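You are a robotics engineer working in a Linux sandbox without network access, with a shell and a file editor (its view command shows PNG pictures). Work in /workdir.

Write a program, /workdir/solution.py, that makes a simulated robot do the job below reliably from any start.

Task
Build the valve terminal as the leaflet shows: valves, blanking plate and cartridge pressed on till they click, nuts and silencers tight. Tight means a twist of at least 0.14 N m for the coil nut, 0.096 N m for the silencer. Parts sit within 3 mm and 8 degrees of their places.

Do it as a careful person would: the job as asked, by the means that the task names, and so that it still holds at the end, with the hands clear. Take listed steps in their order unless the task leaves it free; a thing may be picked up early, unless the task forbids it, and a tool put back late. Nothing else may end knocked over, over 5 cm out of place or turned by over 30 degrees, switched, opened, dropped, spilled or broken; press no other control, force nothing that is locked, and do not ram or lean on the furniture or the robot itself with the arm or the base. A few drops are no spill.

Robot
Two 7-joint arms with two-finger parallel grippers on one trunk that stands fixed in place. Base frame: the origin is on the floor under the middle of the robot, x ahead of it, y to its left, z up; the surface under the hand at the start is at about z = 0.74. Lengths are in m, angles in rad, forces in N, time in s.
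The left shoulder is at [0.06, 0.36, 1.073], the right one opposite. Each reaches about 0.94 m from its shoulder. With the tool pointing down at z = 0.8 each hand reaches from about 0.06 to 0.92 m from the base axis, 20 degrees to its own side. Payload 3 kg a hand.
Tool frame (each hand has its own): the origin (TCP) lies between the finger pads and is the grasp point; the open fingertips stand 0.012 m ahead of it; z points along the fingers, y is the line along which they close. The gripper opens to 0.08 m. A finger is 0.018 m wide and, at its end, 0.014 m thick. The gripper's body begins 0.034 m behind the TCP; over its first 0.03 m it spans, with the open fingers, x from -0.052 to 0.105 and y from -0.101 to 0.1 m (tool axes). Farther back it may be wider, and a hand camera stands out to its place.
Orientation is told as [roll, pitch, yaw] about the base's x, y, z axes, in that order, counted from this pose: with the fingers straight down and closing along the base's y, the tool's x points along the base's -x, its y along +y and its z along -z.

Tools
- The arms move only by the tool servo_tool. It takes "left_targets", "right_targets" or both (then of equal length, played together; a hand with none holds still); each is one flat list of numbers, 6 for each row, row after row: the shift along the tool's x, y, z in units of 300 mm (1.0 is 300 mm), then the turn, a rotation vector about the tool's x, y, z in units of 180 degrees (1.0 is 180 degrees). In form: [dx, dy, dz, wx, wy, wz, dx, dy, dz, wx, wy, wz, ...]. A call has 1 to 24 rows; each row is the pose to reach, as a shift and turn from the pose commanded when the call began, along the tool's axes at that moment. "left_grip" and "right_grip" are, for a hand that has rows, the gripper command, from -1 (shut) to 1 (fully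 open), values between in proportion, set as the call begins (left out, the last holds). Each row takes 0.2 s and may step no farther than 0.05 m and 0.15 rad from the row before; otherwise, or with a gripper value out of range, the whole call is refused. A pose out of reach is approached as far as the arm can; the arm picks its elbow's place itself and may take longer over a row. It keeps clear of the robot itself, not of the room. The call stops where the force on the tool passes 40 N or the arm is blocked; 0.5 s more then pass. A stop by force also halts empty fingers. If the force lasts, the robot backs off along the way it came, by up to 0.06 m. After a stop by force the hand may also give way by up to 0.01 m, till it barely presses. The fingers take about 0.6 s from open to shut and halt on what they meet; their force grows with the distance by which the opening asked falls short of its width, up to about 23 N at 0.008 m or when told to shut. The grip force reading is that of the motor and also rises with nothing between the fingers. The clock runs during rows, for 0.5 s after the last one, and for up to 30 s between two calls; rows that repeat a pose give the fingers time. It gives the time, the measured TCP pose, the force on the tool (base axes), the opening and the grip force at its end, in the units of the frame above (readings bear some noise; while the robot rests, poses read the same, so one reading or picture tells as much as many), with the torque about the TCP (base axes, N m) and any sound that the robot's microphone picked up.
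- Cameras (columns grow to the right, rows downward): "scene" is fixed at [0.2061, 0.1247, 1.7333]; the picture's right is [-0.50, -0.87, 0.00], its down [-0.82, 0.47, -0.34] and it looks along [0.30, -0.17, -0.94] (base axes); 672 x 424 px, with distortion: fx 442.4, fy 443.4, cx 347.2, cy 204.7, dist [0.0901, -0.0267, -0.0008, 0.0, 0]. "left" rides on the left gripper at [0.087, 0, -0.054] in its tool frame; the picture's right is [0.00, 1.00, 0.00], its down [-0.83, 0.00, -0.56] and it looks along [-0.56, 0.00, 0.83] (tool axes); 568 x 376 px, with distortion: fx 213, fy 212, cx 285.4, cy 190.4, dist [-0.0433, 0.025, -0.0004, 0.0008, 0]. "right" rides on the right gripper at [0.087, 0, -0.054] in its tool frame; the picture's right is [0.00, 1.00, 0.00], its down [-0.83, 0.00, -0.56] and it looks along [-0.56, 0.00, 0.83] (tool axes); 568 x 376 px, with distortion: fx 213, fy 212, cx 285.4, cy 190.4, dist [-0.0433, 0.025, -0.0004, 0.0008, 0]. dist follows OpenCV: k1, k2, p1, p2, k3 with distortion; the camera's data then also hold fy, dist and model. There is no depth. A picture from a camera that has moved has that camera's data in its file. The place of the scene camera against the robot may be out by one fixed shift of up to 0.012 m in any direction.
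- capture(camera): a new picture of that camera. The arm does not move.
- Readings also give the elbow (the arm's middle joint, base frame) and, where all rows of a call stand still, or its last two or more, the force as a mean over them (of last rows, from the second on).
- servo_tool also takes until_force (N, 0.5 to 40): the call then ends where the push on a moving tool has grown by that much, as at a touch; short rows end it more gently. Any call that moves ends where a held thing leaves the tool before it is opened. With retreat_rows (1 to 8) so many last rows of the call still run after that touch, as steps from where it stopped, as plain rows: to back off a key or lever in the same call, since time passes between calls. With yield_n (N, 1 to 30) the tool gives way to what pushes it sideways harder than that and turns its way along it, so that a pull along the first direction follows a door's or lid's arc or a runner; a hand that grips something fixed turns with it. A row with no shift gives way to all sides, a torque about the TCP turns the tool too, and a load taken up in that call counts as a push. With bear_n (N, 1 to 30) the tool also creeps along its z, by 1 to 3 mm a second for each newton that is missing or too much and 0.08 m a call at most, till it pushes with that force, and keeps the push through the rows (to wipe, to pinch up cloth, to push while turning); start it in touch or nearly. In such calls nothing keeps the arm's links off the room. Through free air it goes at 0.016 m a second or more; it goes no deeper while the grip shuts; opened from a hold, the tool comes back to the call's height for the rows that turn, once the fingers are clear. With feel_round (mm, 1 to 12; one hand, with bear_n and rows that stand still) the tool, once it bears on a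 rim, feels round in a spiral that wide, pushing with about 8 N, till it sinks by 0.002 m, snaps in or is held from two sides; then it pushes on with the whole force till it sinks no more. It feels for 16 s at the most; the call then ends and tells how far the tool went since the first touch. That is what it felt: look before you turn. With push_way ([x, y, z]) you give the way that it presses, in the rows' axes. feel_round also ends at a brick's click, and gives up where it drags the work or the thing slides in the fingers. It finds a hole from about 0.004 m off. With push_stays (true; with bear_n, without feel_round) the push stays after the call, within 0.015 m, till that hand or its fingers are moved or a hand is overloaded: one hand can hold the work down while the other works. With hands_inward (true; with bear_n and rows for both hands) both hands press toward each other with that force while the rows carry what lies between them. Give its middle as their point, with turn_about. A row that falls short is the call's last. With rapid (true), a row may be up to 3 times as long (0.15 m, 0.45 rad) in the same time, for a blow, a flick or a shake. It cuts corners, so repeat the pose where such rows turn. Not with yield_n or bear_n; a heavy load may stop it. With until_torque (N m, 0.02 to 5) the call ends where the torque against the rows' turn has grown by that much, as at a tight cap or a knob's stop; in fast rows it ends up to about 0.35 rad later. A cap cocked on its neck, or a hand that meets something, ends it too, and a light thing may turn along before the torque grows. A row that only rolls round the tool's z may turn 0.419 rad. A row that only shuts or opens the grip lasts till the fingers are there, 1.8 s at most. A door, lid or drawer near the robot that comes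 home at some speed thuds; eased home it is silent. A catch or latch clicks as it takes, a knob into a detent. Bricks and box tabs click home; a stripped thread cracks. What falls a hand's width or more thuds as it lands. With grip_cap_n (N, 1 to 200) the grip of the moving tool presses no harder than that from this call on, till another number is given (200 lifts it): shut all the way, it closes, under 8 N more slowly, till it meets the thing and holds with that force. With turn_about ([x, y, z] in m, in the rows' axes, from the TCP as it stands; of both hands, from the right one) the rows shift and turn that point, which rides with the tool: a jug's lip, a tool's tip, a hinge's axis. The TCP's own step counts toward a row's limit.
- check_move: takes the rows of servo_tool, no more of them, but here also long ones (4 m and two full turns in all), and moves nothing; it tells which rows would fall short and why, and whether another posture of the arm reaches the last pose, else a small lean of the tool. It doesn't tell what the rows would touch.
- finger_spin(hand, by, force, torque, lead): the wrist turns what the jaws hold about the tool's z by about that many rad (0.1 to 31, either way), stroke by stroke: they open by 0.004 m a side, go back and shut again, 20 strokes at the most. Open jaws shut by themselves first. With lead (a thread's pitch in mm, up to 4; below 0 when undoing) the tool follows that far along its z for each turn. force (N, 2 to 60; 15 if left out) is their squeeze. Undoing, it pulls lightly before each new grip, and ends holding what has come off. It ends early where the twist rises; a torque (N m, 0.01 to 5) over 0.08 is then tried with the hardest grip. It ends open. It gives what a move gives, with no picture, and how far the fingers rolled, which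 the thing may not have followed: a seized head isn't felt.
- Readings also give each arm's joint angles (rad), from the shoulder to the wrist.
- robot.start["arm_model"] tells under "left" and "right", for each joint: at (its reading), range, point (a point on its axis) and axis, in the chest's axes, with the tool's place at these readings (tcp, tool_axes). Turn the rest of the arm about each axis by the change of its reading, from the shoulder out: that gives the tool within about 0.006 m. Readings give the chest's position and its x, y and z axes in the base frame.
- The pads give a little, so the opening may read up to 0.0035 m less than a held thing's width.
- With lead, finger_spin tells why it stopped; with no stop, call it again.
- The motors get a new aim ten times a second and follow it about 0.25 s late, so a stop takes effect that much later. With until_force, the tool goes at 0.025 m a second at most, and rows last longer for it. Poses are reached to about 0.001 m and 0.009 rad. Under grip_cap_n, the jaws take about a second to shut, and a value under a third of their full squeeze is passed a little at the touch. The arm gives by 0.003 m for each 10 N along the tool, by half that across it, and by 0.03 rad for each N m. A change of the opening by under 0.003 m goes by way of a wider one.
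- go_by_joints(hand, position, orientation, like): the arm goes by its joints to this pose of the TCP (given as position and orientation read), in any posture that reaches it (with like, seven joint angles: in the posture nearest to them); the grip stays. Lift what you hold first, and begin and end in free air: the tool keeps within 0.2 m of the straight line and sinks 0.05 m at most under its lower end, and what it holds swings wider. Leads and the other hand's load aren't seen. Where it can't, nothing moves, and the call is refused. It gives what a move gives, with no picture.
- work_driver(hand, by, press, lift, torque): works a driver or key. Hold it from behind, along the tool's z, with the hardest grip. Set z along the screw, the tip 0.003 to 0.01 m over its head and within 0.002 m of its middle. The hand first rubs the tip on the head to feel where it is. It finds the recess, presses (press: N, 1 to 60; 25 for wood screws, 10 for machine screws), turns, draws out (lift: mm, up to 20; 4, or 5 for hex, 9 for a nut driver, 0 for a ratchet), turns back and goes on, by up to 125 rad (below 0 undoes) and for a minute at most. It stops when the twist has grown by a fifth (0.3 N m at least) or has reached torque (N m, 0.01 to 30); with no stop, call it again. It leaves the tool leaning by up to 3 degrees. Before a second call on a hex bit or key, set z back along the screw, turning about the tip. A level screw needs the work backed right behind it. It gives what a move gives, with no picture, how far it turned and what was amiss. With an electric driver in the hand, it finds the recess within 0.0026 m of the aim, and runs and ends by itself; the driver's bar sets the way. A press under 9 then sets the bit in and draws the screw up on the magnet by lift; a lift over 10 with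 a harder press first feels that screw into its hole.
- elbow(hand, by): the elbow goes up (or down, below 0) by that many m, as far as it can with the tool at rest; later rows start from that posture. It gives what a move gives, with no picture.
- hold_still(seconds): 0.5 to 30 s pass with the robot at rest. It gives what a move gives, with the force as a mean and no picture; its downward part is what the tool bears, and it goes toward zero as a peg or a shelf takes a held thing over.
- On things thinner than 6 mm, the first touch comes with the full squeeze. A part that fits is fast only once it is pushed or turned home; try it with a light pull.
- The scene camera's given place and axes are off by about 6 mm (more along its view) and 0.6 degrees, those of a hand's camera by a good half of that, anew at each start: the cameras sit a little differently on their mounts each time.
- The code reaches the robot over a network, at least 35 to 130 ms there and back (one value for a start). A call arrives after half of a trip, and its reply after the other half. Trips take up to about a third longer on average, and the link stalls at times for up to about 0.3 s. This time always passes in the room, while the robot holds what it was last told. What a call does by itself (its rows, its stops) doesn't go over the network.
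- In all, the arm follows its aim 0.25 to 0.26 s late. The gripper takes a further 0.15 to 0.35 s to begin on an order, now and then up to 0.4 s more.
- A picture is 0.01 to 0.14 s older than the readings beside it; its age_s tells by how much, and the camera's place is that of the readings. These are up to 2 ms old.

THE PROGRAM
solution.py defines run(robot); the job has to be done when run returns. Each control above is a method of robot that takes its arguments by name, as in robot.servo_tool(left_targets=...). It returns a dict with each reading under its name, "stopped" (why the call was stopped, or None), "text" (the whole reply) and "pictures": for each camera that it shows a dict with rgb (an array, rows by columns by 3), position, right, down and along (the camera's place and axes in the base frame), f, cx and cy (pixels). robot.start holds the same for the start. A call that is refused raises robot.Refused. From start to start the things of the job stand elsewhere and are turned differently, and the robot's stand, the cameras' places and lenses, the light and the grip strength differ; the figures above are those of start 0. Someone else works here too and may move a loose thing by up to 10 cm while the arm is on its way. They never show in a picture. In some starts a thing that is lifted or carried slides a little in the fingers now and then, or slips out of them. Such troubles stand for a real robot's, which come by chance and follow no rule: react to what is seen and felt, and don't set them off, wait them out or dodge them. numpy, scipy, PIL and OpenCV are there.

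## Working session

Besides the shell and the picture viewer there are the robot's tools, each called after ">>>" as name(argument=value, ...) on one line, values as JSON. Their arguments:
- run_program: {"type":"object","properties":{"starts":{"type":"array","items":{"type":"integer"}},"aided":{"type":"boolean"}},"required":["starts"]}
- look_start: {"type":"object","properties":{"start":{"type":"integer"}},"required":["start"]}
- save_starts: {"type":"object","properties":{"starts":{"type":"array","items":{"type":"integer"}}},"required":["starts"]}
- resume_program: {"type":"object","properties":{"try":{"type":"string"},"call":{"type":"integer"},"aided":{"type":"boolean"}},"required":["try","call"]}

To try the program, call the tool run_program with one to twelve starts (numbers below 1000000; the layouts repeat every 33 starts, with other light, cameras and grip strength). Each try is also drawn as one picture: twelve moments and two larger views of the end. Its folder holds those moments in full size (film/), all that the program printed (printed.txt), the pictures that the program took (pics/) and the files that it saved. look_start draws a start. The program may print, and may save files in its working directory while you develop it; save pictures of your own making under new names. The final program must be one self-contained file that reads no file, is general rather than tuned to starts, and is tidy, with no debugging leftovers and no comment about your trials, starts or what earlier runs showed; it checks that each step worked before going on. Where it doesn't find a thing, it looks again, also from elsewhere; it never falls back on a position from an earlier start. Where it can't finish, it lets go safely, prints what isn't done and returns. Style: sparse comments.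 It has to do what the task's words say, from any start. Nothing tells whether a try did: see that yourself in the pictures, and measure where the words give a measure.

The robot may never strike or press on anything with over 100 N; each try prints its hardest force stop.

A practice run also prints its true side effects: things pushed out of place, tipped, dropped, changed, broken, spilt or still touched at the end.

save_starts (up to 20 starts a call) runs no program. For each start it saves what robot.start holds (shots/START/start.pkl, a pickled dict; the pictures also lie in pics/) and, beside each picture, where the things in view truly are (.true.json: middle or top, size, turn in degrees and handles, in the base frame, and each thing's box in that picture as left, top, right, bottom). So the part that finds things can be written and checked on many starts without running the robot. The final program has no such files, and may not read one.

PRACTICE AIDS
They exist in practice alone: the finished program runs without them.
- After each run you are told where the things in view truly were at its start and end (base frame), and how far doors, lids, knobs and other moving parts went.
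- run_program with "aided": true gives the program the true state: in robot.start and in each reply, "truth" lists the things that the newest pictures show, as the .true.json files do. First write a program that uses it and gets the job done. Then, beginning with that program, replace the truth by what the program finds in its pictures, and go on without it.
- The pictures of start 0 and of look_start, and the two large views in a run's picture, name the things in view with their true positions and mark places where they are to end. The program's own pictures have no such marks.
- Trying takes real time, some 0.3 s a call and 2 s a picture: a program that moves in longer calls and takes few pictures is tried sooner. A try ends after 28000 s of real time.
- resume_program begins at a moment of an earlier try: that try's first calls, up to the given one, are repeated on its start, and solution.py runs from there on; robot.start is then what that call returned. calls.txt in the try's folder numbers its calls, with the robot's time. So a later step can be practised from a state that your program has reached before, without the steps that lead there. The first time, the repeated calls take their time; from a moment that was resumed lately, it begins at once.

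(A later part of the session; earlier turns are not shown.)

```bash
cd /workdir; cat src/a_geom.py src/b_kit.py src/c_arm.py
```

```text
"""Builds the valve terminal: finds the kit with the cameras, fits the parts in the leaflet's order and checks each one."""

import contextlib
import copy
import functools
import itertools

import cv2
import numpy as np
from scipy.ndimage import gaussian_filter, grey_opening
from scipy.spatial import ConvexHull
from scipy.spatial.transform import Rotation

MM = 0.001
DEG = np.pi / 180
X, Y, Z = np.eye(3)
DOWN = np.diag([-1.0, 1.0, -1.0])
SIDE = {"left": 1, "right": -1}
norm = np.linalg.norm


# ---------------------------------------------------------------- geometry

def rot(v):
    return Rotation.from_rotvec(np.reshape(v, (-1, 3))).as_matrix().reshape(np.shape(v) + (3,))


def rotvec(R):
    return Rotation.from_matrix(R.reshape(-1, 3, 3)).as_rotvec().reshape(R.shape[:-1])


def unit(v):
    return v / np.maximum(norm(v, axis=-1, keepdims=True), 1e-12)


def wrap(a):
    return (a + np.pi) % (2 * np.pi) - np.pi


def swing(a, b):
    """Rotation vector of the shortest turn from direction a to direction b."""
    axis = np.cross(a, b)
    return unit(axis) * np.arctan2(norm(axis, axis=-1), np.sum(a * b, axis=-1))[..., None]


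def frame(p=(0, 0, 0), R=np.eye(3)):
    p, R = np.asarray(p, float), np.asarray(R, float)
    T = np.zeros(np.broadcast_shapes(p.shape[:-1], R.shape[:-2]) + (4, 4))
    T[..., :3, :3], T[..., :3, 3], T[..., 3, 3] = R, p, 1
    return T


def inv(T):
    return np.linalg.inv(T)


def apply(T, P):
    if T.ndim == 2:
        return P @ T[:3, :3].T + T[:3, 3]
    return P @ np.swapaxes(T[..., :3, :3], -1, -2) + T[..., None, :3, 3]


def nudge(T, d, about=(0, 0, 0)):
    """T shifted by d[:3] and turned by d[3:] round its own point `about`, both in the outer axes."""
    c = apply(T, np.reshape(about, (1, 3)))[..., 0, :]
    return frame(c + d[..., :3], rot(d[..., 3:])) @ frame(-c) @ T


def shifted(T, d):
    return frame(d) @ T


def tilt_of(T):
    return np.arccos(np.clip(T[..., 2, 2], -1, 1))


class Solid:
    """A convex piece with one paint."""

    def __init__(self, corners, paint=None):
        hull = ConvexHull(corners)
        self.paint, self.corners = paint, corners[hull.vertices]
        self.triangles, self.facing = corners[hull.simplices], hull.equations[:, :3]
        _, first = np.unique(np.round(hull.equations, 5) + 0.0, axis=0, return_index=True)
        self.planes = hull.equations[first]
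        self.edges = [(*corners[np.delete(hull.simplices[i], k)], self.facing[i], self.facing[j])
                      for i, near in enumerate(hull.neighbors) for k, j in enumerate(near)
                      if i < j and self.facing[i] @ self.facing[j] < 0.9999]

    def gap(self, P):
        return (P @ self.planes[:, :3].T + self.planes[:, 3]).max(-1)

    def entry(self, eye, D):
        """Where the rays eye + t D enter the solid: t (inf for a miss) and the face's number."""
        slope = D @ self.planes[:, :3].T
        slope[np.abs(slope) < 1e-12] = 1e-12
        t = -(self.planes[:, :3] @ eye + self.planes[:, 3]) / slope
        front = np.where(slope < 0, t, -np.inf)
        near, far = front.max(-1), np.where(slope > 0, t, np.inf).min(-1)
        return np.where((near < far) & (near > 0), near, np.inf), front.argmax(-1)


def box(xs, ys, zs, paint=None):
    return Solid(np.array([(x, y, z) for x in xs for y in ys for z in zs]) * MM, paint)


def turned(profile, paint=None, at=(0, 0), sides=20):
    """A solid of revolution from (height, radius) pairs."""
    a = (np.arange(sides) + 0.5) * 2 * np.pi / sides
    ring = np.c_[np.cos(a), np.sin(a)] / np.cos(np.pi / sides) ** 0.67
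    return Solid(np.vstack([np.c_[at + r * ring, np.full(sides, z)] for z, r in profile]) * MM, paint)


def lookup(image, uv):
    """The nearest pixels of an image; the border continues outward."""
    u = np.clip(uv[..., 0] + 0.5, 0, image.shape[1] - 1).astype(np.intp)
    v = np.clip(uv[..., 1] + 0.5, 0, image.shape[0] - 1).astype(np.intp)
    return image[v, u]


def along(a, b, step):
    n = max(1, round(norm(b - a) / step))
    return a + (b - a) * ((np.arange(n) + 0.5) / n)[:, None]


class Shape:
    """A union of solids, with points on its edges and on its skin."""

    def __init__(self, solids, step=2 * MM):
        self.solids = solids
        self.corners = np.vstack([s.corners for s in solids])
        self.middle = (self.corners.min(0) + self.corners.max(0)) / 2
        self.radius = norm(self.corners - self.middle, axis=1).max()
        rows = np.array([(p, unit(b - a), n, m) for s in solids for a, b, n, m in s.edges for p in along(a, b, step)])
        self.edge = rows[self.gap(rows[:, 0]) > -0.05 * MM]

    def gap(self, P):
        return np.min([s.gap(P) for s in self.solids], axis=0)

    def skin(self, step):
        """Patches of the outside, about step wide: their middles, normals, areas and solids."""
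        rows, rng = [], np.random.default_rng(0)
        for k, solid in enumerate(self.solids):
            a, b, c = solid.triangles.transpose(1, 0, 2)
            areas = np.cumsum(norm(np.cross(b - a, c - a), axis=1) / 2)
            i = np.searchsorted(areas, (np.arange(3000) + 0.5) / 3000 * areas[-1])
            P = np.einsum("nk,nkd->nd", rng.dirichlet(np.ones(3), len(i)), solid.triangles[i])
            bare = np.c_[P, solid.facing[i] * step][self.gap(P + solid.facing[i] * 0.02 * MM) > 0]
            share = areas[-1] / len(i)
            count = max(4, round(len(bare) * share / step ** 2))
            _, patch, middles = cv2.kmeans(np.float32(bare), count, None, (cv2.TERM_CRITERIA_MAX_ITER, 12, 0), 1, cv2.KMEANS_PP_CENTERS)
            rows.append((middles[:, :3], unit(middles[:, 3:]), np.bincount(patch.ravel()) * share, np.full(count, k)))
        return [np.concatenate(column) for column in zip(*rows)]

    def hides(self, eye, P):
        D = P - eye
        reach = 1 - 0.6 * MM / norm(D, axis=-1)
        return np.any([s.entry(eye, D)[0] < reach for s in self.solids], axis=0)

    def outline(self, eye):
        """Points and tangents of the contours and sharp creases seen from eye."""
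        P, T, n, m = self.edge.transpose(1, 0, 2)
        look = unit(eye - P)
        a, b = np.sum(n * look, 1), np.sum(m * look, 1)
        keep = (a * b < 0) | ((np.minimum(a, b) > 0.15) & (np.sum(n * m, 1) < 0.5))
        P, T = P[keep], T[keep]
        seen = ~self.hides(eye, P)
        return P[seen], T[seen]


# ---------------------------------------------------------------- the kit, in mm from the manifold's middle

CAMERA = frame([0.087, 0, -0.054], np.transpose([Y, unit(np.array([-0.83, 0, -0.56])), unit(np.array([-0.56, 0, 0.83]))]))
TABLE_Z = 0.74
BOARD_X, BOARD_Y, BOARD_THICKNESS = (-200, 130), (-280, 280), 8
TOP = 38
STATIONS = (75, 25, -25, -75)
PORTS = ((-33, 62), (-33, 0), (-33, -62))
SOCKETS = ((60, 165), (60, -165), (-20, -165))
PRINTED_BOXES = [(x, y, 24.7) for x in (-25, -125) for y in (165, 230)] + [(-30, -230, 32.7), (-130, -165, 32.7), (-130, -230, 32.7)]
PRINTED_RINGS = ((-140, 90), (-140, 35), (-140, -20))

MANIFOLD = Shape([box((-50, 50), (-104, 104), (0, TOP)), box((-58, 58), (-122, 122), (0, 14))], 5 * MM)
FIXTURES = ([turned([(0, 10.5), (8, 10.5)], at=at) for at in SOCKETS]
            + [box((x * a, x * 65), (y * b, y * 129), (0, 9)) for x in (-1, 1) for y in (-1, 1) for a, b in ((45, 122), (58, 109))]
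            + [turned([(TOP, radius), (TOP + 7, radius)], at=(x, y)) for y in STATIONS for x, radius in ((11, 4), (33, 5.5))])


def off_board(P):
    """How far points lie beyond each of the board's four sides."""
    low, high = np.transpose([BOARD_X, BOARD_Y]) * MM
    return np.concatenate([low - P[..., :2], P[..., :2] - high], -1)


def loop(corners, step):
    corners = np.array(corners, float) * MM
    return [(p, unit(b - a)) for a, b in zip(corners, np.roll(corners, -1, 0)) for p in along(a, b, step * MM)]


def rectangle(xs, ys, z, step):
    return loop([(xs[0], ys[0], z), (xs[1], ys[0], z), (xs[1], ys[1], z), (xs[0], ys[1], z)], step)


def circle(x, y, z, radius):
    return [(np.array([x + radius * np.cos(a), y + radius * np.sin(a), z]) * MM, np.array([-np.sin(a), np.cos(a), 0]))
            for a in np.arange(14) * 2 * np.pi / 14]


PRINT = np.array(sum([rectangle((x - half, x + half), (y - 15.7, y + 15.7), 0, 6) for x, y, half in PRINTED_BOXES]
                     + [circle(x, y, 0, 13.7) for x, y in PRINTED_RINGS], []))
RIMS = np.array(sum([circle(x, y, TOP, 5.4) for x, y in PORTS], rectangle((-50, 50), (-104, 104), TOP, 4)))


def board_outline(eye):
    P, tangents = np.concatenate([PRINT, RIMS]).transpose(1, 0, 2)
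    seen = ~MANIFOLD.hides(eye, P)
    return P[seen], tangents[seen], (np.arange(len(P)) < len(PRINT))[seen]


# Colours against the board's: log brightness facing up and facing sideways, red-green, green-blue; then their spreads.
PAINTS = {
    "red": (0.09, -0.69, 0.87, 0.05, 0.22, 0.40, 0.20, 0.05),
    "yellow": (0.40, -0.39, 0.26, 0.64, 0.20, 0.36, 0.06, 0.14),
    "green": (0.00, -0.73, -0.50, 0.44, 0.20, 0.32, 0.14, 0.10),
    "blue": (0.38, -0.45, -0.27, -0.43, 0.18, 0.38, 0.09, 0.10),
    "brass": (-0.06, -0.78, 0.26, 0.47, 0.30, 0.45, 0.08, 0.17),
    "bronze": (0.36, -0.10, 0.30, 0.39, 0.18, 0.22, 0.05, 0.07),
    "white": (0.90, 0.35, 0.03, 0.03, 0.20, 0.38, 0.06, 0.06),
    "steel": (0.70, -0.30, 0.03, 0.03, 0.28, 0.50, 0.04, 0.05),
    "mirror": (0.40, 0.00, 0.03, 0.04, 0.40, 0.40, 0.20, 0.20),
    "grey": (0.52, -0.28, 0.02, 0.01, 0.22, 0.35, 0.04, 0.04),
    "black": (-0.20, -1.13, 0.02, 0.02, 0.24, 0.47, 0.045, 0.055),
    "hole": (-1.80, -1.80, 0.00, 0.00, 0.90, 0.90, 0.06, 0.08),
    "bore": (-0.35, -0.35, 0.01, 0.01, 0.45, 0.45, 0.04, 0.04),
    "amber": (0.60, 0.20, 0.16, 0.25, 0.30, 0.40, 0.06, 0.09),
    "label": (0.60, 0.10, 0.02, 0.01, 0.45, 0.45, 0.04, 0.04),
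}
EMPHASIS = {"hole": 2.5, "bore": 2.5, "amber": 8}


class Kind:
    """A sort of part. Its origin is the middle of its foot; its first solid is the one that catches the eye."""

    def __init__(self, name, clarity, solids, round_=False):
        self.name, self.clarity, self.shape, self.round = name, clarity, Shape(solids), round_
        body = solids[0].corners
        self.core, self.girth = body.mean(0), max(np.ptp(body, axis=0).min() / 2, 8 * MM)
        self.size = np.ptp(self.shape.corners, axis=0).max()
        self.paints = np.array([PAINTS[solid.paint] for solid in solids], np.float32)
        self.emphasis = np.array([EMPHASIS.get(solid.paint, 1) for solid in solids])
        area = np.sum(self.shape.skin(0.02)[2])
        self.coarse, self.fine = self.shape.skin(np.sqrt(area / 70)), self.shape.skin(np.sqrt(area / 400))
        self.points = np.vstack([self.shape.edge[:, 0], self.fine[0]])
        self.marks = np.vstack([self.shape.corners[::2 if round_ else 1], self.coarse[0]])

    def outline(self, eye):
        P, tangents = self.shape.outline(eye)
        return P, tangents, np.zeros(len(P), bool)

    def apart(self, A, B):
        """How far two poses of this kind of part are from each other."""
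        ends = self.core + 0.02 * np.array([Z, -Z] if self.round else [Z, -Z, X])
        return norm(apply(A, ends) - apply(B, ends), axis=-1).max(-1)


def valve(paint):
    return Kind(f"{paint} valve", 2.0, [
        box((-21.7, 21.7), (-12.7, 12.7), (0, 23.6), paint), box((-21.8, -10.6), (-11, 11), (23, 30.6), "white"),
        turned([(23, 4.5), (55, 4.5)], "mirror", (6, 0), 12), turned([(55, 4), (65, 4)], "white", (6, 0), 12)])


VALVES = [valve(paint) for paint in ("red", "yellow", "green")]
PLATE = Kind("blanking plate", 2.2, [box((-21.7, 21.7), (-12.7, 12.7), (0, 15.6), "blue"), box((-21, -11), (-11, 11), (15, 16.8), "white")])
COIL = Kind("coil", 1.5, [box((-15.5, 15.5), (-12.6, 12.6), (0, 31.6), "black"), box((15, 29.7), (-10.2, 10.2), (2, 23.8), "grey"),
                          turned([(-0.1, 5), (31.8, 5)], "hole", sides=12), box((-15.7, -15), (-9.5, 9.5), (17, 26), "label"),
                          turned([(23, 1.6), (24.6, 1.6)], "amber", (23, 0), 6)])
NUT = Kind("coil nut", 1.7, [turned([(0, 10.6), (12, 10.6)], "steel"), turned([(-0.1, 4.3), (12.1, 4.3)], "bore", sides=12)], True)
CARTRIDGE = Kind("cartridge", 2.2, [turned([(27.2, 7.4), (30.6, 7.4)], "blue"), turned([(8, 7.8), (27.2, 7.8)], "black"),
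                                    turned([(0, 5), (8, 5)], "black", sides=12), turned([(30, 2.8), (30.7, 2.8)], "hole", sides=12)], True)
SILENCER = Kind("silencer", 2.7, [turned([(7.6, 9.3), (21, 9.3)], "brass"), turned([(21, 8), (36.5, 6.5)], "bronze"),
                                  turned([(0, 5), (7.6, 5)], "brass", sides=12)], True)
STOCK = {**dict.fromkeys(VALVES, 1), PLATE: 1, SILENCER: 2, COIL: 3, CARTRIDGE: 1, NUT: 3}


class Part:
    def __init__(self, kind, pose):
        self.kind, self.pose = kind, pose
        self.doubts, self.failures, self.vetted = 0, [], False
        if kind.round:
            axis = pose[:3, 2] * (-1 if kind is NUT and pose[2, 2] < 0 else 1)
            R = rot(np.arctan2(axis[1], axis[0]) * Z) @ rot(np.arccos(np.clip(axis[2], -1, 1)) * Y)
            self.pose = frame(self.centre - R @ kind.core, R)

    @property
    def centre(self):
        return apply(self.pose, self.kind.core)

    @property
    def bodies(self):
        return [apply(self.pose, solid.corners) for solid in self.kind.shape.solids]


class Relief:
    """A map of how high things stand on and round the board, in 1 mm cells."""

    CORNER = np.array([-0.45, -0.55])

    def __init__(self, parts=()):
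        self.map = np.full((1100, 850), -BOARD_THICKNESS * MM, np.float32)
        for solid in [box(BOARD_X, BOARD_Y, (-1, 0))] + MANIFOLD.solids[::-1] + FIXTURES:
            hull = cv2.convexHull(np.round(self.cell(solid.corners) * 8).astype(np.int32))
            cv2.fillConvexPoly(self.map, hull, solid.corners[:, 2].max(), shift=3)
        for part in parts:
            self.heap(apply(part.pose, part.kind.points))

    def cell(self, P):
        return (P[..., :2] - self.CORNER) / MM

    def heap(self, P):
        low = np.clip(self.cell(P).min(0).astype(int) - 4, 0, None)
        window = self.map[low[1]:low[1] + 100, low[0]:low[0] + 100]
        u, v = np.clip(np.round(self.cell(P) - low).astype(int), 0, np.array(window.shape[::-1]) - 1).T
        patch = np.full_like(window, -1)
        np.maximum.at(patch, (v, u), P[:, 2])
        np.maximum(window, cv2.morphologyEx(patch, cv2.MORPH_CLOSE, np.ones((7, 7))), out=window)

    def height(self, P):
        return lookup(self.map, self.cell(P))

    def drop(self, kind, poses):
        """The poses raised or lowered till the part touches."""
        P = apply(poses, kind.marks)
        return frame((self.height(P) - P[..., 2]).max(-1)[..., None] * Z) @ poses

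    def slope(self, kind, poses):
        """The turn that lays each pose along the ground beneath it."""
        P = apply(poses, kind.marks)
        h, xy = self.height(P), P[..., :2] - P[..., :2].mean(-2, keepdims=True)
        h = np.minimum(h - h.min(-1, keepdims=True), 14 * MM)
        rise = (np.linalg.pinv(xy) @ h[..., None])[..., 0]
        return np.cross(np.c_[rise, np.zeros(len(P))], Z)


# ---------------------------------------------------------------- arms

HOUSING = [box((-24, 24), (-101, 101), (-70, -34)), box((-32, 32), (-103, 103), (-106, -48)),
           box((-52, -24), (-18, 18), (-82, -44)), box((24, 106), (-24, 24), (-76, -34))]
WRIST = turned([(-100, 52), (-250, 52)], sides=10)
JAW = [Solid(np.array([(x * half, y, z) for half, thickness, z in ends for x in (-1, 1) for y in (0, thickness)]) * MM)
       for ends in (((9, 14, 12), (9, 15, -6)), ((9, 15, -6), (10.5, 26, -34)))]


def jaws(points, *openings):
    """Points of a shut finger, as they lie on both fingers at these openings."""
    return [(points + opening / 2 * Y) * [1, side, 1] for opening in openings for side in (-1, 1)]


def attitude(yaw, pitch=0.0):
    """Tool axes, fingers down; a positive pitch swings the fingers away from the hand camera."""
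    yaw, pitch = np.broadcast_arrays(np.asarray(yaw, float), np.asarray(pitch, float))
    return rot(yaw[..., None] * Z) @ rot(-pitch[..., None] * Y) @ DOWN


class Mishap(Exception):
    """A step did not work out. Its weight is how much of the patience for that step it uses up."""

    def __init__(self, message, weight=1):
        super().__init__(message)
        self.weight = weight


class Rig:
    """The link to the robot. It counts the catches that are heard to hold. Poses are kept in the frame of the kit board."""

    def __init__(self, robot):
        self.robot, self.readings, self.catches = robot, dict(robot.start), 0
        self.board = np.eye(4)
        self.arms = {name: Arm(self, name) for name in SIDE}

    def call(self, control, **arguments):
        try:
            reply = getattr(self.robot, control)(**arguments)
        except self.robot.Refused as refusal:
            raise Mishap(f"a call was refused ({refusal})") from refusal
        self.readings.update({f"{name}_mean force": reply[f"{name}_wrist_force"] for name in SIDE if f"{name}_wrist_force" in reply})
        self.readings.update(reply)
        for line in reply["text"].splitlines():
            if line.startswith("heard"):
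                self.catches += line.count("snap") + line.count("click") - line.count("pop")
        return reply


class Arm:
    def __init__(self, rig, name):
        self.rig, self.name, self.side = rig, name, SIDE[name]
        start = rig.robot.start
        model = start["arm_model"][name]
        chest = frame(start["chest position"], Rotation.from_matrix(np.transpose(start["chest axes"])).as_matrix())
        self.at, self.range = np.array(model["at"]), np.array(model["range"])
        self.points = apply(chest, np.array(model["point"]))
        self.axes = unit(np.array(model["axis"]) @ chest[:3, :3].T)
        self.tool = chest @ frame(model["tcp"], Rotation.from_matrix(np.transpose(model["tool_axes"])).as_matrix())
        self.shoulder, self.sense = self.points[0], np.sign(self.axes[0, 2])
        self.bias, self.astray = np.eye(4), False

    def read(self, what):
        return np.array(self.rig.readings[f"{self.name}_{what}"], float)

    @property
    def pose(self):
        R = Rotation.from_euler("xyz", self.read("orientation")).as_matrix() @ DOWN
        return self.bias @ inv(self.rig.board) @ frame(self.read("position"), R)

    @property
    def width(self):
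        return float(self.read("width"))

    def chain(self, q):
        """Joint points, joint axes and the tool's pose, in the base frame."""
        T = np.tile(np.eye(4), (len(q), 1, 1))
        points, axes = np.zeros((2, len(q), 7, 3))
        for i, (p, a) in enumerate(zip(self.points, self.axes)):
            points[:, i], axes[:, i] = T[:, :3, :3] @ p + T[:, :3, 3], T[:, :3, :3] @ a
            R = rot((q[:, i] - self.at[i])[:, None] * a)
            T = T @ frame(p - R @ p, R)
        return points, axes, T @ self.tool

    def polar(self, T):
        """Radius and bearing from the shoulder, height, lean and wrist roll of poses in the base frame."""
        d = T[..., :3, 3] - self.shoulder
        bearing = np.arctan2(d[..., 1], d[..., 0])
        lean = swing(-Z, T[..., :3, 2])
        level = rot(-lean) @ T[..., :3, :3] @ DOWN
        middle = self.sense * self.range[6].mean()
        roll = middle + wrap(bearing - np.arctan2(level[..., 1, 0], level[..., 0, 0]) - middle)
        return np.stack([norm(d[..., :2], axis=-1), bearing, d[..., 2], lean[..., 0], lean[..., 1], roll], -1)

    def from_polar(self, c):
        radius, bearing, height, roll = c[:, 0], c[:, 1], c[:, 2], c[:, 5]
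        p = self.shoulder + np.c_[radius * np.cos(bearing), radius * np.sin(bearing), height]
        return frame(p, rot(np.c_[c[:, 3:5], 0 * roll]) @ attitude(bearing - roll))

    def solve(self, poses):
        """Elbow-up postures for tool poses, and which of them are reached well inside the joint ranges."""
        goal = self.rig.board @ poses
        c = self.polar(goal)
        q = np.tile([0.0, 0.3, 0.0, 1.9, 0.0, 0.95, 0.0], (len(goal), 1))
        q[:, 0], q[:, 6] = self.sense * c[:, 1], self.sense * c[:, 5]
        low, high = self.range[:, 0] + 0.15, self.range[:, 1] - 0.15
        low[3] = 0.75
        for _ in range(14):
            points, axes, T = self.chain(q)
            turn = rotvec(goal[:, :3, :3] @ np.swapaxes(T[:, :3, :3], 1, 2))
            miss = np.c_[goal[:, :3, 3] - T[:, :3, 3], 0.2 * turn]
            J = np.concatenate([np.cross(axes, T[:, None, :3, 3] - points), 0.2 * axes], 2)
            J[:, 2] = 0
            step = (J @ np.linalg.solve(np.swapaxes(J, 1, 2) @ J + 1e-4 * np.eye(6), miss[..., None]))[..., 0]
            q = np.clip(q + step / np.maximum(1, np.abs(step).max(1, keepdims=True) / 0.5), low, high)
        return q, norm(miss, axis=1) < 0.5 * MM

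    def path(self, start, goal, step=0.04, turn=0.13):
        """Poses from start to goal that swing round the shoulder and keep the wrist off its stops."""
        a, b = self.polar(self.rig.board @ np.array([start, goal]))
        d = b - a
        length = norm([d[0], d[1] * max(a[0], b[0]), d[2]])
        n = max(1, int(np.ceil(max(length / step, (norm(d[3:5]) + abs(d[1] - d[5])) / turn))))
        return inv(self.rig.board) @ self.from_polar(a + d * (np.arange(1, n + 1) / n)[:, None])

    def play(self, poses, opening=None, **options):
        """Runs through the poses, counted from the measured one; returns the last reply."""
        poses, origin = list(poses), self.pose
        if opening is not None:
            options[f"{self.name}_grip"] = float(np.clip(opening / 0.04 - 1, -1, 1))
        while True:
            steps, poses = inv(origin) @ np.array(poses[:24]), poses[24:]
            rows = np.c_[steps[:, :3, 3] / 0.3, rotvec(steps[:, :3, :3]) / np.pi]
            reply = self.rig.call("servo_tool", **{f"{self.name}_targets": rows.ravel().tolist()}, **options)
            if reply["stopped"] or not poses:
                return reply
            origin = origin @ steps[-1]

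    def shift(self, d, rows=2, **options):
        return self.play([shifted(self.pose, d)] * rows, **options)

    def grip(self, opening):
        return self.play([self.pose], opening)

    def miss(self, goal):
        d = inv(self.pose) @ goal
        return norm(d[:3, 3]) + 0.1 * norm(rotvec(d[:3, :3]))

    @property
    def force(self):
        return self.read("mean force") @ self.rig.board[:3, :3]

    @property
    def berth(self):
        """Where the hand waits while the other one works."""
        y, z = self.rig.board[1:3, 3] + (self.side * 0.48, 0.4)
        x = self.shoulder[0] + np.sqrt(0.58 ** 2 - (y - self.shoulder[1]) ** 2)
        return inv(self.rig.board) @ frame([x, y, z], attitude(0))

    @property
    def swivel(self):
        """How far the upper arm has rolled; past a quarter turn the shoulder runs into its stop."""
        return abs(self.read("joint angles")[2])

    def unwind(self):
        """Rolls the upper arm back. At the berth it stands upright, so that the hand hardly moves."""
        with contextlib.suppress(Mishap):
            self.rig.call("go_by_joints", hand=self.name, position=self.read("position").tolist(),
                          orientation=self.read("orientation").tolist(), like=self.solve(self.pose[None])[0][0].tolist())

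    def gaze(self, target, distance, yaw, slant):
        """The tool pose from which the hand camera sees target, slant off the vertical."""
        R = attitude(yaw, slant - 20 * DEG)
        sight = R @ np.array([-np.sin(20 * DEG), 0, np.cos(20 * DEG)])
        return frame(target - distance * sight - R @ CAMERA[:3, 3], R)
```

```bash
cd /workdir; cat src/g_plan.py src/h_bench.py
```

```text
# ---------------------------------------------------------------- planning

SPARE = 9 * MM
TALLEST = 66 * MM


def cloud(solids, step):
    shape = Shape(solids, 0.7 * step)
    return np.float32(np.vstack([shape.corners, shape.edge[:, 0], shape.skin(step)[0]]))


PALM = np.vstack([cloud(HOUSING, 11 * MM), cloud([WRIST], 35 * MM)])
FINGER = cloud(JAW, 7 * MM)
KNUCKLES = np.vstack([solid.corners for solid in HOUSING + [WRIST]])


def fingers(*openings):
    return np.float32(np.vstack(jaws(FINGER, *openings)))


def lean_of(tools):
    return np.pi - tilt_of(tools)


def upward(tools):
    """The steepest way up along which the fingers leave a part without touching it."""
    closing = tools[..., :3, 1]
    return unit(Z - closing * closing[..., 2:])


# The point between the pads, how far it lies ahead of the TCP, the width there, the yaws of the hand, and a cost.
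# Holds that cost 2 or more only serve to move a part.
ANYHOW, ACROSS, LENGTHWISE, ASKEW, ENDWISE = range(0, 360, 15), (0, 180), (90, 270), (-18, 18, 162, 198), None
HOLDS = {
    **dict.fromkeys(VALVES, [((6, 0, 46), 0, 9, ANYHOW, 0), ((6, 0, 51), 4, 9, ANYHOW, 0.4)]),
    PLATE: [((0, 0, 11), 7, 43.4, LENGTHWISE, 0), ((0, 0, 10), 6, 25.4, ACROSS, 0.2), ((0, 0, 10), 6, 32.5, ASKEW, 3),
            ((0, 0, 7.8), 4, 15.6, ENDWISE, 2)],
    COIL: [((0, 0, 22), 6, 25.2, ACROSS, 0), ((0, 0, 26), 8, 25.2, ACROSS, 0.4), ((0, 0, 15), 3, 25.2, ACROSS, 0.5),
           ((7, 0, 18), 7, 45.2, LENGTHWISE, 1), ((0, 0, 25), 7, 32.3, ASKEW, 3), ((0, 0, 15.8), 3, 31.6, ENDWISE, 2)],
    NUT: [((0, 0, 6.5), 8, 21.2, ANYHOW, 0), ((0, 0, 8.5), 8, 21.2, ANYHOW, 0.5), ((0, 0, 6), 6, 12, ENDWISE, 2)],
    CARTRIDGE: [((0, 0, 25), 8, 15.6, ANYHOW, 0), ((0, 0, 18), 6, 15.6, ANYHOW, 0.3), ((0, 0, 15.3), 7, 30.6, ENDWISE, 2)],
    SILENCER: [((0, 0, 29), 7, 14.6, ANYHOW, 0), ((0, 0, 16), 7, 18.6, ANYHOW, 0.3), ((0, 0, 18.2), 6, 36.5, ENDWISE, 2)],
}
TEETER = {**dict.fromkeys(VALVES, 16), PLATE: 28, COIL: 20, NUT: 28, CARTRIDGE: 8, SILENCER: 8}


@functools.cache
def grips(kind):
    """Tool poses in the part's frame that touch it with the pads alone: poses, widths, costs, which are makeshift."""
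    if kind in VALVES[1:]:
        return grips(VALVES[0])
    rows, palm = [], PALM[norm(PALM, axis=1) < 65 * MM]
    for point, depth, width, yaws, cost in HOLDS[kind]:
        yaw, pitch = (a.ravel() * DEG for a in np.meshgrid(yaws or ACROSS, np.arange(-24, 24) * 7.5))
        axes = attitude(yaw, pitch) if yaws else rot(90 * DEG * X) @ attitude(yaw, pitch)
        for seat, extra in (((0, 0, depth), 0), ((0, 0, 9), 0.6), ((4.5, 0, 8), 1), ((-4.5, 0, 8), 1)):
            tools = frame(np.array(point) * MM, axes) @ frame(-np.array(seat) * MM)
            hand = np.vstack([palm, fingers((width + 5) * MM)])[::2]
            gaps = np.array([kind.shape.gap(apply(tool, hand)).min() for tool in tools])
            rows += [(tool, width * MM, cost + extra, extra > 0 or cost >= 2) for tool in tools[gaps > MM]]
    return [np.array(column) for column in zip(*rows)]


class Room:
    """The heights that the hand has to clear: the kit, and a funnel for what stands round the board, wider with daring."""

    def __init__(self, parts, daring=0):
        self.relief = Relief(parts)
        x, y = (corner + np.arange(n) * MM for corner, n in zip(Relief.CORNER, self.relief.map.shape[::-1]))
        back, side = x - 0.155 - 0.015 * daring, abs(y)[:, None] - 0.323
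        behind = np.where(back > 0, np.minimum(1.9 * back, 0.27), -1)
        beside = np.where((side > 0) & (x > -0.205), 0.053 + (2 * (side - 0.02 * daring)).clip(0, 0.1), -1)
        self.maps = [np.maximum(self.relief.map, np.float32(np.maximum(behind, beside)))]
        for size in (5, 7, 11):
            self.maps.append(cv2.dilate(self.maps[-1], cv2.getStructuringElement(cv2.MORPH_ELLIPSE, (size, size))))

    def crowding(self, tools, width):
        """A cost for how near things come to the hand, open or shut on that width; inf where they touch it."""
        points = np.vstack([fingers(width, width + SPARE), PALM])
        palm = points[:, 2] < -33 * MM
        costs = np.zeros(len(tools))
        for i in range(0, len(tools), 200):
            P = apply(np.float32(tools[i:i + 200]), points)
            cells = self.relief.cell(P)
            for heights, extra, cost in zip(self.maps[1:], (1, 2.5, 5), (np.inf, 1.2, 0.4)):
                costs[i:i + 200][(P[..., 2] - lookup(heights, cells) < (1.4 + extra * palm) * MM).any(-1)] += cost
        return costs

    def ceilings(self, tools, points, unseen=TALLEST):
        """The heights of the TCP at which these points of the hand pass well over everything, and over unseen things that high."""
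        P = apply(np.float32(tools), np.float32(points))
        ground = np.maximum(lookup(self.maps[-1], self.relief.cell(P)), unseen)
        return tools[:, 2, 3] + (ground + 10 * MM - P[..., 2]).max(-1)


def strain(arm, tools):
    """A cost for holding the tool at these poses and rising from them; inf where the arm can't."""
    if not len(tools):
        return np.zeros(0)
    fine = arm.solve(np.concatenate([tools, shifted(tools, 0.06 * Z)]))[1].reshape(2, -1).all(0)
    P = apply(tools, KNUCKLES)
    for other in arm.rig.arms.values():
        fine &= norm((P - apply(inv(arm.rig.board), other.shoulder))[..., :2], axis=-1).min(-1) > 0.13
        if other is not arm:
            fine &= norm((P - other.berth[:3, 3])[..., :2], axis=-1).min(-1) > 0.17
    radius = arm.polar(arm.rig.board @ tools)[:, 0]
    return np.where(fine, (radius / 0.85) ** 4 + (lean_of(tools) / (50 * DEG)) ** 2, np.inf)


class Plan:
    """A part, how an arm takes it and where it puts it; then is the cost of fitting it from there, if it is only put down."""

    def __init__(self, cost, arm, part, grip, width, goal):
        self.cost, self.arm, self.part, self.grip, self.width, self.goal = cost, arm, part, grip, width, goal
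        self.then = None


def crowding(room, tools, widths):
    costs = np.zeros(len(tools))
    for width in np.unique(widths):
        costs[widths == width] = room.crowding(tools[widths == width], width)
    return costs


def takings(part, room, arms, pitch=np.pi):
    """For each arm, the grips by which it can take the part: their poses, widths and costs, cheapest first."""
    poses, widths, costs, makeshift = grips(part.kind)
    tools = part.pose @ poses
    tips = apply(tools, np.array([(x, y, 12) for x in (-9, 9) for y in (-1, 1)]) * MM)
    keep = (lean_of(poses) <= pitch) & (lean_of(tools) < 66 * DEG) & (abs(tools[:, 2, 1]) < 0.7)
    keep &= (tips[..., 2] > room.relief.height(tips)).all(-1) & (~makeshift | (pitch > 30 * DEG))
    poses, widths, tools = poses[keep], widths[keep], tools[keep]
    costs = costs[keep] + 3 * tools[:, 2, 1] ** 2 + crowding(room, tools, widths)
    for failure in part.failures:
        costs += 4 * np.exp(-norm(difference(tools, failure)[:, 3:], axis=1) ** 2 / 0.3)
    slanted = np.isfinite(costs) & (abs(tools[:, 2, 1]) > 0.05)
    costs[slanted] += np.where(np.isinf(crowding(room, shifted(tools[slanted], 0.02 * upward(tools[slanted])), widths[slanted])), np.inf, 0)
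    keep = np.isfinite(costs)
    for arm in arms:
        total = costs[keep] + strain(arm, tools[keep])
        order = np.argsort(total)[:np.isfinite(total).sum()]
        if len(order):
            yield arm, poses[keep][order], widths[keep][order], total[order]


def plan_fit(part, goal, room, arms):
    """The best way to take an upright part straight to its place, or None."""
    if tilt_of(part.pose) > 3 * DEG:
        return None
    plans = []
    for arm, poses, widths, costs in takings(part, room, arms, 23 * DEG):
        goals = np.tile(goal, (len(poses), 1, 1))
        if part.kind.round:
            yaws = np.arctan2(-poses[:, 0, 1], poses[:, 1, 1])
            alike = np.unique(np.round(np.c_[poses[:, 2], widths], 4) + 0.0, axis=0, return_index=True)[1]
            i, spin = (a.ravel() for a in np.meshgrid(alike, np.array(ANYHOW) * DEG))
            poses, widths, costs, goals = poses[i], widths[i], costs[i], goal @ frame(R=rot((spin - yaws[i])[:, None] * Z))
        tools = goals @ poses
        costs = costs + crowding(room, tools, widths) + 4 * lean_of(poses)
        keep = np.isfinite(costs)
        costs[keep] += strain(arm, tools[keep])
        rolls = [arm.polar(arm.rig.board @ T)[:, 5] for T in (part.pose @ poses, tools)]
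        costs += 0.04 * abs(rolls[1] - rolls[0]) + 0.3 * rolls[1] * (part.kind is NUT) + 0.3 * (arm is not arms[0])
        k = costs.argmin()
        plans.append(Plan(costs[k], arm, part, poses[k], widths[k], goals[k]))
    return min((plan for plan in plans if np.isfinite(plan.cost)), key=lambda plan: plan.cost, default=None)


def clearings(room, near, shun=(), count=10):
    """Free places on the board, spread out, and their costs: they lie near some points and away from others."""
    bare = np.uint8(abs(room.relief.map) < MM / 2)
    xs, ys = np.arange(BOARD_X[0] + 35, -75, 10) * MM, np.arange(BOARD_Y[0] + 40, BOARD_Y[1] - 39, 10) * MM
    spots = np.stack(np.broadcast_arrays(xs[:, None], ys, 0), -1).reshape(-1, 3)
    free = lookup(cv2.distanceTransform(bare, cv2.DIST_L2, 3), room.relief.cell(spots)) * MM
    costs = 40 * (0.06 - free).clip(0) + 300 * (0.03 - free).clip(0) + sum(2 * norm(spots - p, axis=1) for p in near)
    costs += sum(60 * (0.16 - norm(spots - p, axis=1)).clip(0) for p in shun)
    chosen = []
    for k in np.argsort(costs):
        if len(chosen) < count and free[k] > 0.022 and (norm(spots[chosen] - spots[k], axis=1) > 0.05).all():
            chosen.append(k)
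    return spots[chosen], costs[chosen]


def plan_rests(part, places, room, arms):
    """Ways to take a part and stand it on one of the places (or at least lay it there), best first."""
    kind, (spots, spot_costs), plans = part.kind, places, []
    leans = np.r_[np.array([0, 0.5, -0.5, 1, -1]) * TEETER[kind], 90, -90, 0] * DEG
    lying = abs(tilt_of(part.pose) - 90 * DEG) < 25 * DEG
    for arm, poses, widths, costs in takings(part, room, arms):
        alike = np.unique(np.round(np.c_[poses[:, 2], widths, poses[:, 0, 1] * (not kind.round)], 4) + 0.0, axis=0, return_index=True)[1]
        i, k = (a.ravel() for a in np.meshgrid(alike, range(len(leans))))
        rests = frame(R=rot(poses[i, :3, 1] * leans[k, None]))
        rests[k == 7, :3, :3] = part.pose[:3, :3]
        rests[:, 2, 3] = -apply(rests, kind.shape.corners)[..., 2].min(-1)
        tools = rests @ poses[i]
        total = costs[i] + np.array([0, 0.7, 0.7, 1.8, 1.8, 8, 8, 7.5 if lying else np.inf])[k] + (lean_of(tools) / (50 * DEG)) ** 2
        total[(abs(poses[i, 2, 1]) > 0.5) & (k != 7)] = np.inf
        total[apply(tools, np.vstack([KNUCKLES, FINGER]))[..., 2].min(-1) < 2.6 * MM] = np.inf
        best = np.argsort(total)[:min(8, np.isfinite(total).sum())]
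        n, s, yaw = (a.ravel() for a in np.meshgrid(best, range(len(spots)), np.arange(0, 360, 30) * DEG))
        goals = frame(spots[s], rot(yaw[:, None] * Z)) @ frame(-apply(rests[n], kind.core[None])[:, 0] * [1, 1, 0]) @ rests[n]
        tools = goals @ poses[i[n]]
        total = total[n] + spot_costs[s] + crowding(room, tools, widths[i[n]]) + 0.3 * (arm is not arms[0])
        keep = np.isfinite(total)
        total[keep] += strain(arm, tools[keep]) + 0.1 * norm(rotvec(goals[keep, :3, :3]), axis=1) * (not kind.round)
        plans += [Plan(total[m], arm, part, poses[i[n[m]]], widths[i[n[m]]], goals[m]) for m in np.flatnonzero(np.isfinite(total))]
    return sorted(plans, key=lambda plan: plan.cost)


def at_rest(kind, pose):
    """Where a part that is let go at this pose comes to rest."""
    if tilt_of(pose) > 45 * DEG:
        return pose
    corners = apply(pose, kind.shape.corners)
    pivot = kind.shape.corners[corners[:, 2] < corners[:, 2].min() + 0.3 * MM].mean(0)
    return nudge(pose, np.r_[0, 0, 0, swing(pose[:3, 2], Z)], pivot)


def twirl(tool, axis, angles):
    """The tool turned clockwise round the upright line through axis."""
    return frame(axis, rot(-np.asarray(angles)[..., None] * Z)) @ frame(-axis) @ tool


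def plan_stroke(axis, width, room, arms):
    """The arm, first tool pose and angle of the best stroke for turning a part that is held at the point axis."""
    step, best = 0.1, (0.0, None, None, 0.0)
    angles = np.arange(-25, 26) * step
    for pitch in (0, 8, -8, 14, -14, 21, -21):
        for arm in arms:
            tool = frame(axis, attitude(0, pitch * DEG)) @ frame(-8 * MM * Z) @ frame(-abs(pitch) * 0.1 * MM * Z)
            roll = arm.polar(arm.rig.board @ frame(axis, attitude(0)))[5]
            tools = twirl(tool, axis, arm.sense * arm.range[6].mean() - roll + angles)
            fine = (room.crowding(tools, width) < 1) & np.isfinite(strain(arm, tools))
            ends = np.flatnonzero(np.diff(np.r_[0, fine, 0])).reshape(-1, 2)
            for first, last in ends:
                angle = (last - 1 - first) * step
                pace = angle / (3.5 + angle * (3 if pitch else 1) + 0.05 * abs(pitch)) * (1 if arm is arms[0] else 0.8)
                if pace > best[0]:
                    best = pace, arm, tools[first], angle
        if best[3] > 2.5:
            break
    return best[1:]


# ---------------------------------------------------------------- looking and moving

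class Bench:
    """Knows where the parts are, and moves the hands among them."""

    # Targets on a hand's own half of the board, and the yaws to see them from.
    TOUR = ((-170, 170, 180), (-40, 230, 90), (40, 150, 0), (-130, 150, 0), (-40, 80, -90))

    def __init__(self, robot):
        self.rig, self.rng = Rig(robot), np.random.default_rng(0)
        self.arms = list(self.rig.arms.values())
        self.loose, self.gone, self.fitted, self.load, self.daring = [], [], [], None, 0
        views = [self.unpack(picture, name) for name, picture in robot.start["pictures"].items()]
        self.calibration = Calibration(find_board(views))
        for view in views:
            if view.name in SIDE:
                self.calibration.add(view)
        self.rig.board = self.calibration.board()

    def room(self, *absent):
        return Room([part for part in self.loose + self.fitted if part not in absent], self.daring)

    def carried(self, arm):
        """The part in the hand, where it now is."""
        return [Part(self.load.kind, arm.pose @ self.load.pose)] if self.load else []

    def jaws(self, name, tool):
        return [apply(tool, P) for solid in JAW for P in jaws(solid.corners, self.rig.arms[name].width)]

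    def unpack(self, picture, name):
        view = View(picture, name)
        return view.without(self.jaws(name, view.pose @ inv(CAMERA)), 6 * MM) if name in SIDE else view

    def look(self, arm):
        """A picture of the hand camera, placed by the board's lines; it also corrects the hand's own pose."""
        picture = self.rig.call("capture", camera=arm.name)["pictures"][arm.name]
        things = self.loose + self.fitted + self.carried(arm)
        lines = self.unpack(picture, arm.name).without([body for part in things for body in part.bodies])
        self.calibration.add(lines)
        self.calibration.place(lines)
        self.rig.board = self.calibration.board()
        arm.bias = lines.pose @ inv(self.calibration.expected(arm.name, lines.given, self.calibration.state))
        view = View(picture, arm.name)
        view.pose, view.measured, view.information = lines.pose, lines.measured, lines.information
        return view.without(self.jaws(arm.name, arm.pose), 2.5 * MM)

    def play(self, arm, poses, opening=None, **options):
        """Runs through the poses; returns why the hand was stopped, if it was."""
        stopped = arm.play(poses, opening, **options)["stopped"] or ""
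        if self.load and (arm.width < self.load.width - 4 * MM or "left the tool" in stopped):
            name, self.load = self.load.kind.name, None
            raise Mishap(f"the {name} slipped out of the fingers")
        return stopped

    def use(self, arm):
        """Makes this the working arm, afresh from its berth if it is cramped; the other one gets out of the way."""
        for other in self.arms:
            if (other.astray or other.swivel > 1.5) if other is arm else other.miss(other.berth) > 0.05:
                self.travel(other, other.berth)
                LOG("berth", other.name, other.read("joint angles"))
                if other.swivel > 0.3:
                    other.unwind()
                    LOG("unwound", other.read("joint angles"), other.miss(other.berth) * 1000)
        self.arms.sort(key=lambda other: other is not arm)

    def follow(self, arm, poses, opening=None, **options):
        """Runs through the poses, and sees that the hand gets to the last."""
        goal = poses[-1]
        stopped = self.play(arm, poses + [goal], opening, **options)
        if not stopped and arm.miss(goal) > 6 * MM:
            stopped = self.play(arm, list(arm.path(arm.pose, goal)) + [goal], **options)
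        arm.astray = bool(stopped) or arm.miss(goal) > 10 * MM
        if arm.astray:
            LOG("astray", arm.miss(goal) * 1000, arm.read("joint angles"), arm.read("position"), self.rig.readings["text"][:300])
            raise Mishap(f"the {arm.name} hand did not get through")

    def travel(self, arm, goal, opening=None):
        """Takes the empty hand over everything to the goal, or to the lowest safe pose above it."""
        room, start = self.room(), arm.pose
        points = np.vstack([PALM, fingers(arm.width, opening or arm.width)])
        goal = shifted(goal, max(0, room.ceilings(goal[None], points)[0] - goal[2, 3]) * Z)
        way = np.concatenate([[start], arm.path(start, goal, 0.045, 0.28)])
        way[:, 2, 3] = way[:, 2, 3].clip(room.ceilings(np.concatenate([[start], arm.path(start, goal, 0.01, 0.06)]), points).max())
        rise = straight(start, way[0], 0.04)
        if rise and opening is not None:
            self.play(arm, rise + rise[-1:], rapid=True)
            rise = straight(arm.pose, way[0], 0.04)
        self.follow(arm, rise + rise[-1:] + list(way[1:]) + [way[-1]] + straight(way[-1], goal, 0.04), opening, rapid=True)

    def carry(self, arm, goal):
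        """Takes the load to above the goal: slowly, and low, most of all near the table's edge, so that it would not fall far."""
        points = np.vstack([PALM, fingers(arm.width), apply(self.load.pose, self.load.kind.marks)])
        way = np.concatenate([[arm.pose], arm.path(arm.pose, goal @ inv(self.load.pose), 0.01, 0.06)])
        tallest = max(kind.size for kind, n in STOCK.items() if sum(part.kind is kind for part in self.fitted) < n)
        heights = self.room().ceilings(way, points, np.minimum(tallest, way[:, :1, 3] + 0.17))
        heights[0] = max(heights[0], way[0, 2, 3])
        k = np.arange(len(way))
        way[:, 2, 3] = (heights - 0.01 * (abs(k - k[:, None]) - 2).clip(0)).max(1)
        rise, sink = straight(arm.pose, way[0], 0.02), straight(way[-1], shifted(way[-1], (heights[-1] - way[-1, 2, 3]) * Z), 0.02)
        self.follow(arm, rise + [way[0]] + list(way[1:-1][1::2]) + [way[-1]] + sink)

    def feel(self, arm, goal, force=5):
        """Moves straight toward the goal; True if the hand touched something on the way."""
        return bool(self.play(arm, straight(arm.pose, goal, 4.5 * MM) or [goal], until_force=force))

    def trim(self, arm, goal, point, slack=0.3 * MM):
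        """Corrects the hand till this point of it is upright over where it belongs."""
        for _ in range(4):
            miss = difference(goal, arm.pose, point)
            if norm(miss[:2]) < slack and abs(miss[2]) < MM and norm(miss[3:]) < 0.012:
                break
            if self.play(arm, [goal] * 2, until_force=6):
                break

    def snapshot(self, arm, target, yaw, distance, slant=10):
        """A view of the target from the nearest stance that the arm can take, or None."""
        turns, slants = (a.ravel() for a in np.meshgrid([0, 25, -25, 50, -50, 90, -90], [10, 22, 35, 48]))
        tools = np.array([arm.gaze(target, distance, *angles) for angles in zip(yaw + turns * DEG, slants * DEG)])
        costs = abs(turns) / 60 + abs(slants - slant) / 25 + 0.1 * strain(arm, tools)
        if np.isfinite(costs.min()):
            self.use(arm)
            self.travel(arm, tools[costs.argmin()], 0.08)
            return self.look(arm)

    def tour(self, jitter):
        views = []
        for arm in list(self.arms):
            stops = [(np.array([x, arm.side * y, 0]) * MM, -arm.side * yaw * DEG) for x, y, yaw in self.TOUR]
            stops = [(p + self.rng.normal(0, 0.03, 3) * [1, 1, 0] * jitter, yaw + self.rng.normal(0, 0.6) * jitter) for p, yaw in stops]
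            rolls = [arm.polar(self.rig.board @ T)[5] for T in [arm.pose] + [frame(p, attitude(yaw)) for p, yaw in stops]]
            order = np.argsort(rolls[1:])[::1 if rolls[0] < np.mean(rolls[1:]) else -1]
            views += [self.snapshot(arm, *stops[k], 0.23) for k in order]
        return views

    def close_ups(self, spot):
        """Views of a spot from above and, to tell which end of a part is up, from two sides."""
        yaw = self.rng.uniform(-0.5, 0.5)
        near, far = sorted(self.arms, key=lambda arm: -arm.side * spot[1] - 0.1 * (arm is self.arms[0]))
        stances = [(spot, yaw + turn, 0.25, slant) for turn, slant in ((-1.1, 35), (0, 10), (1.1, 35))]
        return [self.snapshot(near, *stance) or self.snapshot(far, *stance) for stance in stances]

    def missing(self):
        counts = {kind: n - sum(part.kind is kind for part in self.loose + self.fitted) for kind, n in STOCK.items()}
        return {kind: n for kind, n in counts.items() if n > 0}

    def take_stock(self, views):
        """Forgets the parts that the views show to be gone, and looks in them for the missing ones."""
        views = [view for view in views if view]
        for view in views:
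            self.calibration.place(view)
        for part in list(self.loose):
            sights = [self.sight_of(part, view) for view in sorted(views, key=lambda view: norm(view.eye - part.centre))[:2]]
            if shows(sights, part) and quality(sights, part.kind, part.pose) < 0.2:
                self.forget(part)
        known = self.loose + self.fitted
        for part in find_parts([Sight(view, known) for view in views], self.missing(), known, self.rng):
            self.loose.append(part)
            for old in self.gone:
                if old.kind is part.kind and part.kind.apart(old.pose, part.pose) < 4 * MM:
                    part.doubts, part.failures = old.doubts, old.failures

    def forget(self, part):
        self.loose.remove(part)
        self.gone.append(part)

    def search(self, kind, spot=None):
        """Looks till no part is missing; if need be, till none of this kind is."""
        if spot is not None:
            self.take_stock(self.close_ups(spot))
        for jitter in range(4):
            if self.missing() and (jitter < 2 or kind in self.missing()):
                self.take_stock(self.tour(min(jitter, 1)))

    def sight_of(self, part, view):
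        """The view without the parts that may hide this one."""
        nearer = [other for other in self.loose + self.fitted if norm(other.centre - view.eye) < norm(part.centre - view.eye)]
        return Sight(view.without([body for other in nearer for body in other.bodies]))


def straight(start, goal, step):
    d = difference(goal, start)
    n = int(np.ceil(max(norm(d[:3]) - MM, 0) / step))
    return [nudge(start, d * (i + 1) / n) for i in range(n)]


def shows(sights, part):
    """Whether a good share of the part would be seen."""
    return likeness(sights, part.kind, part.pose[None], True)[1, 0] > 0.1 * part.kind.fine[2].sum()
```

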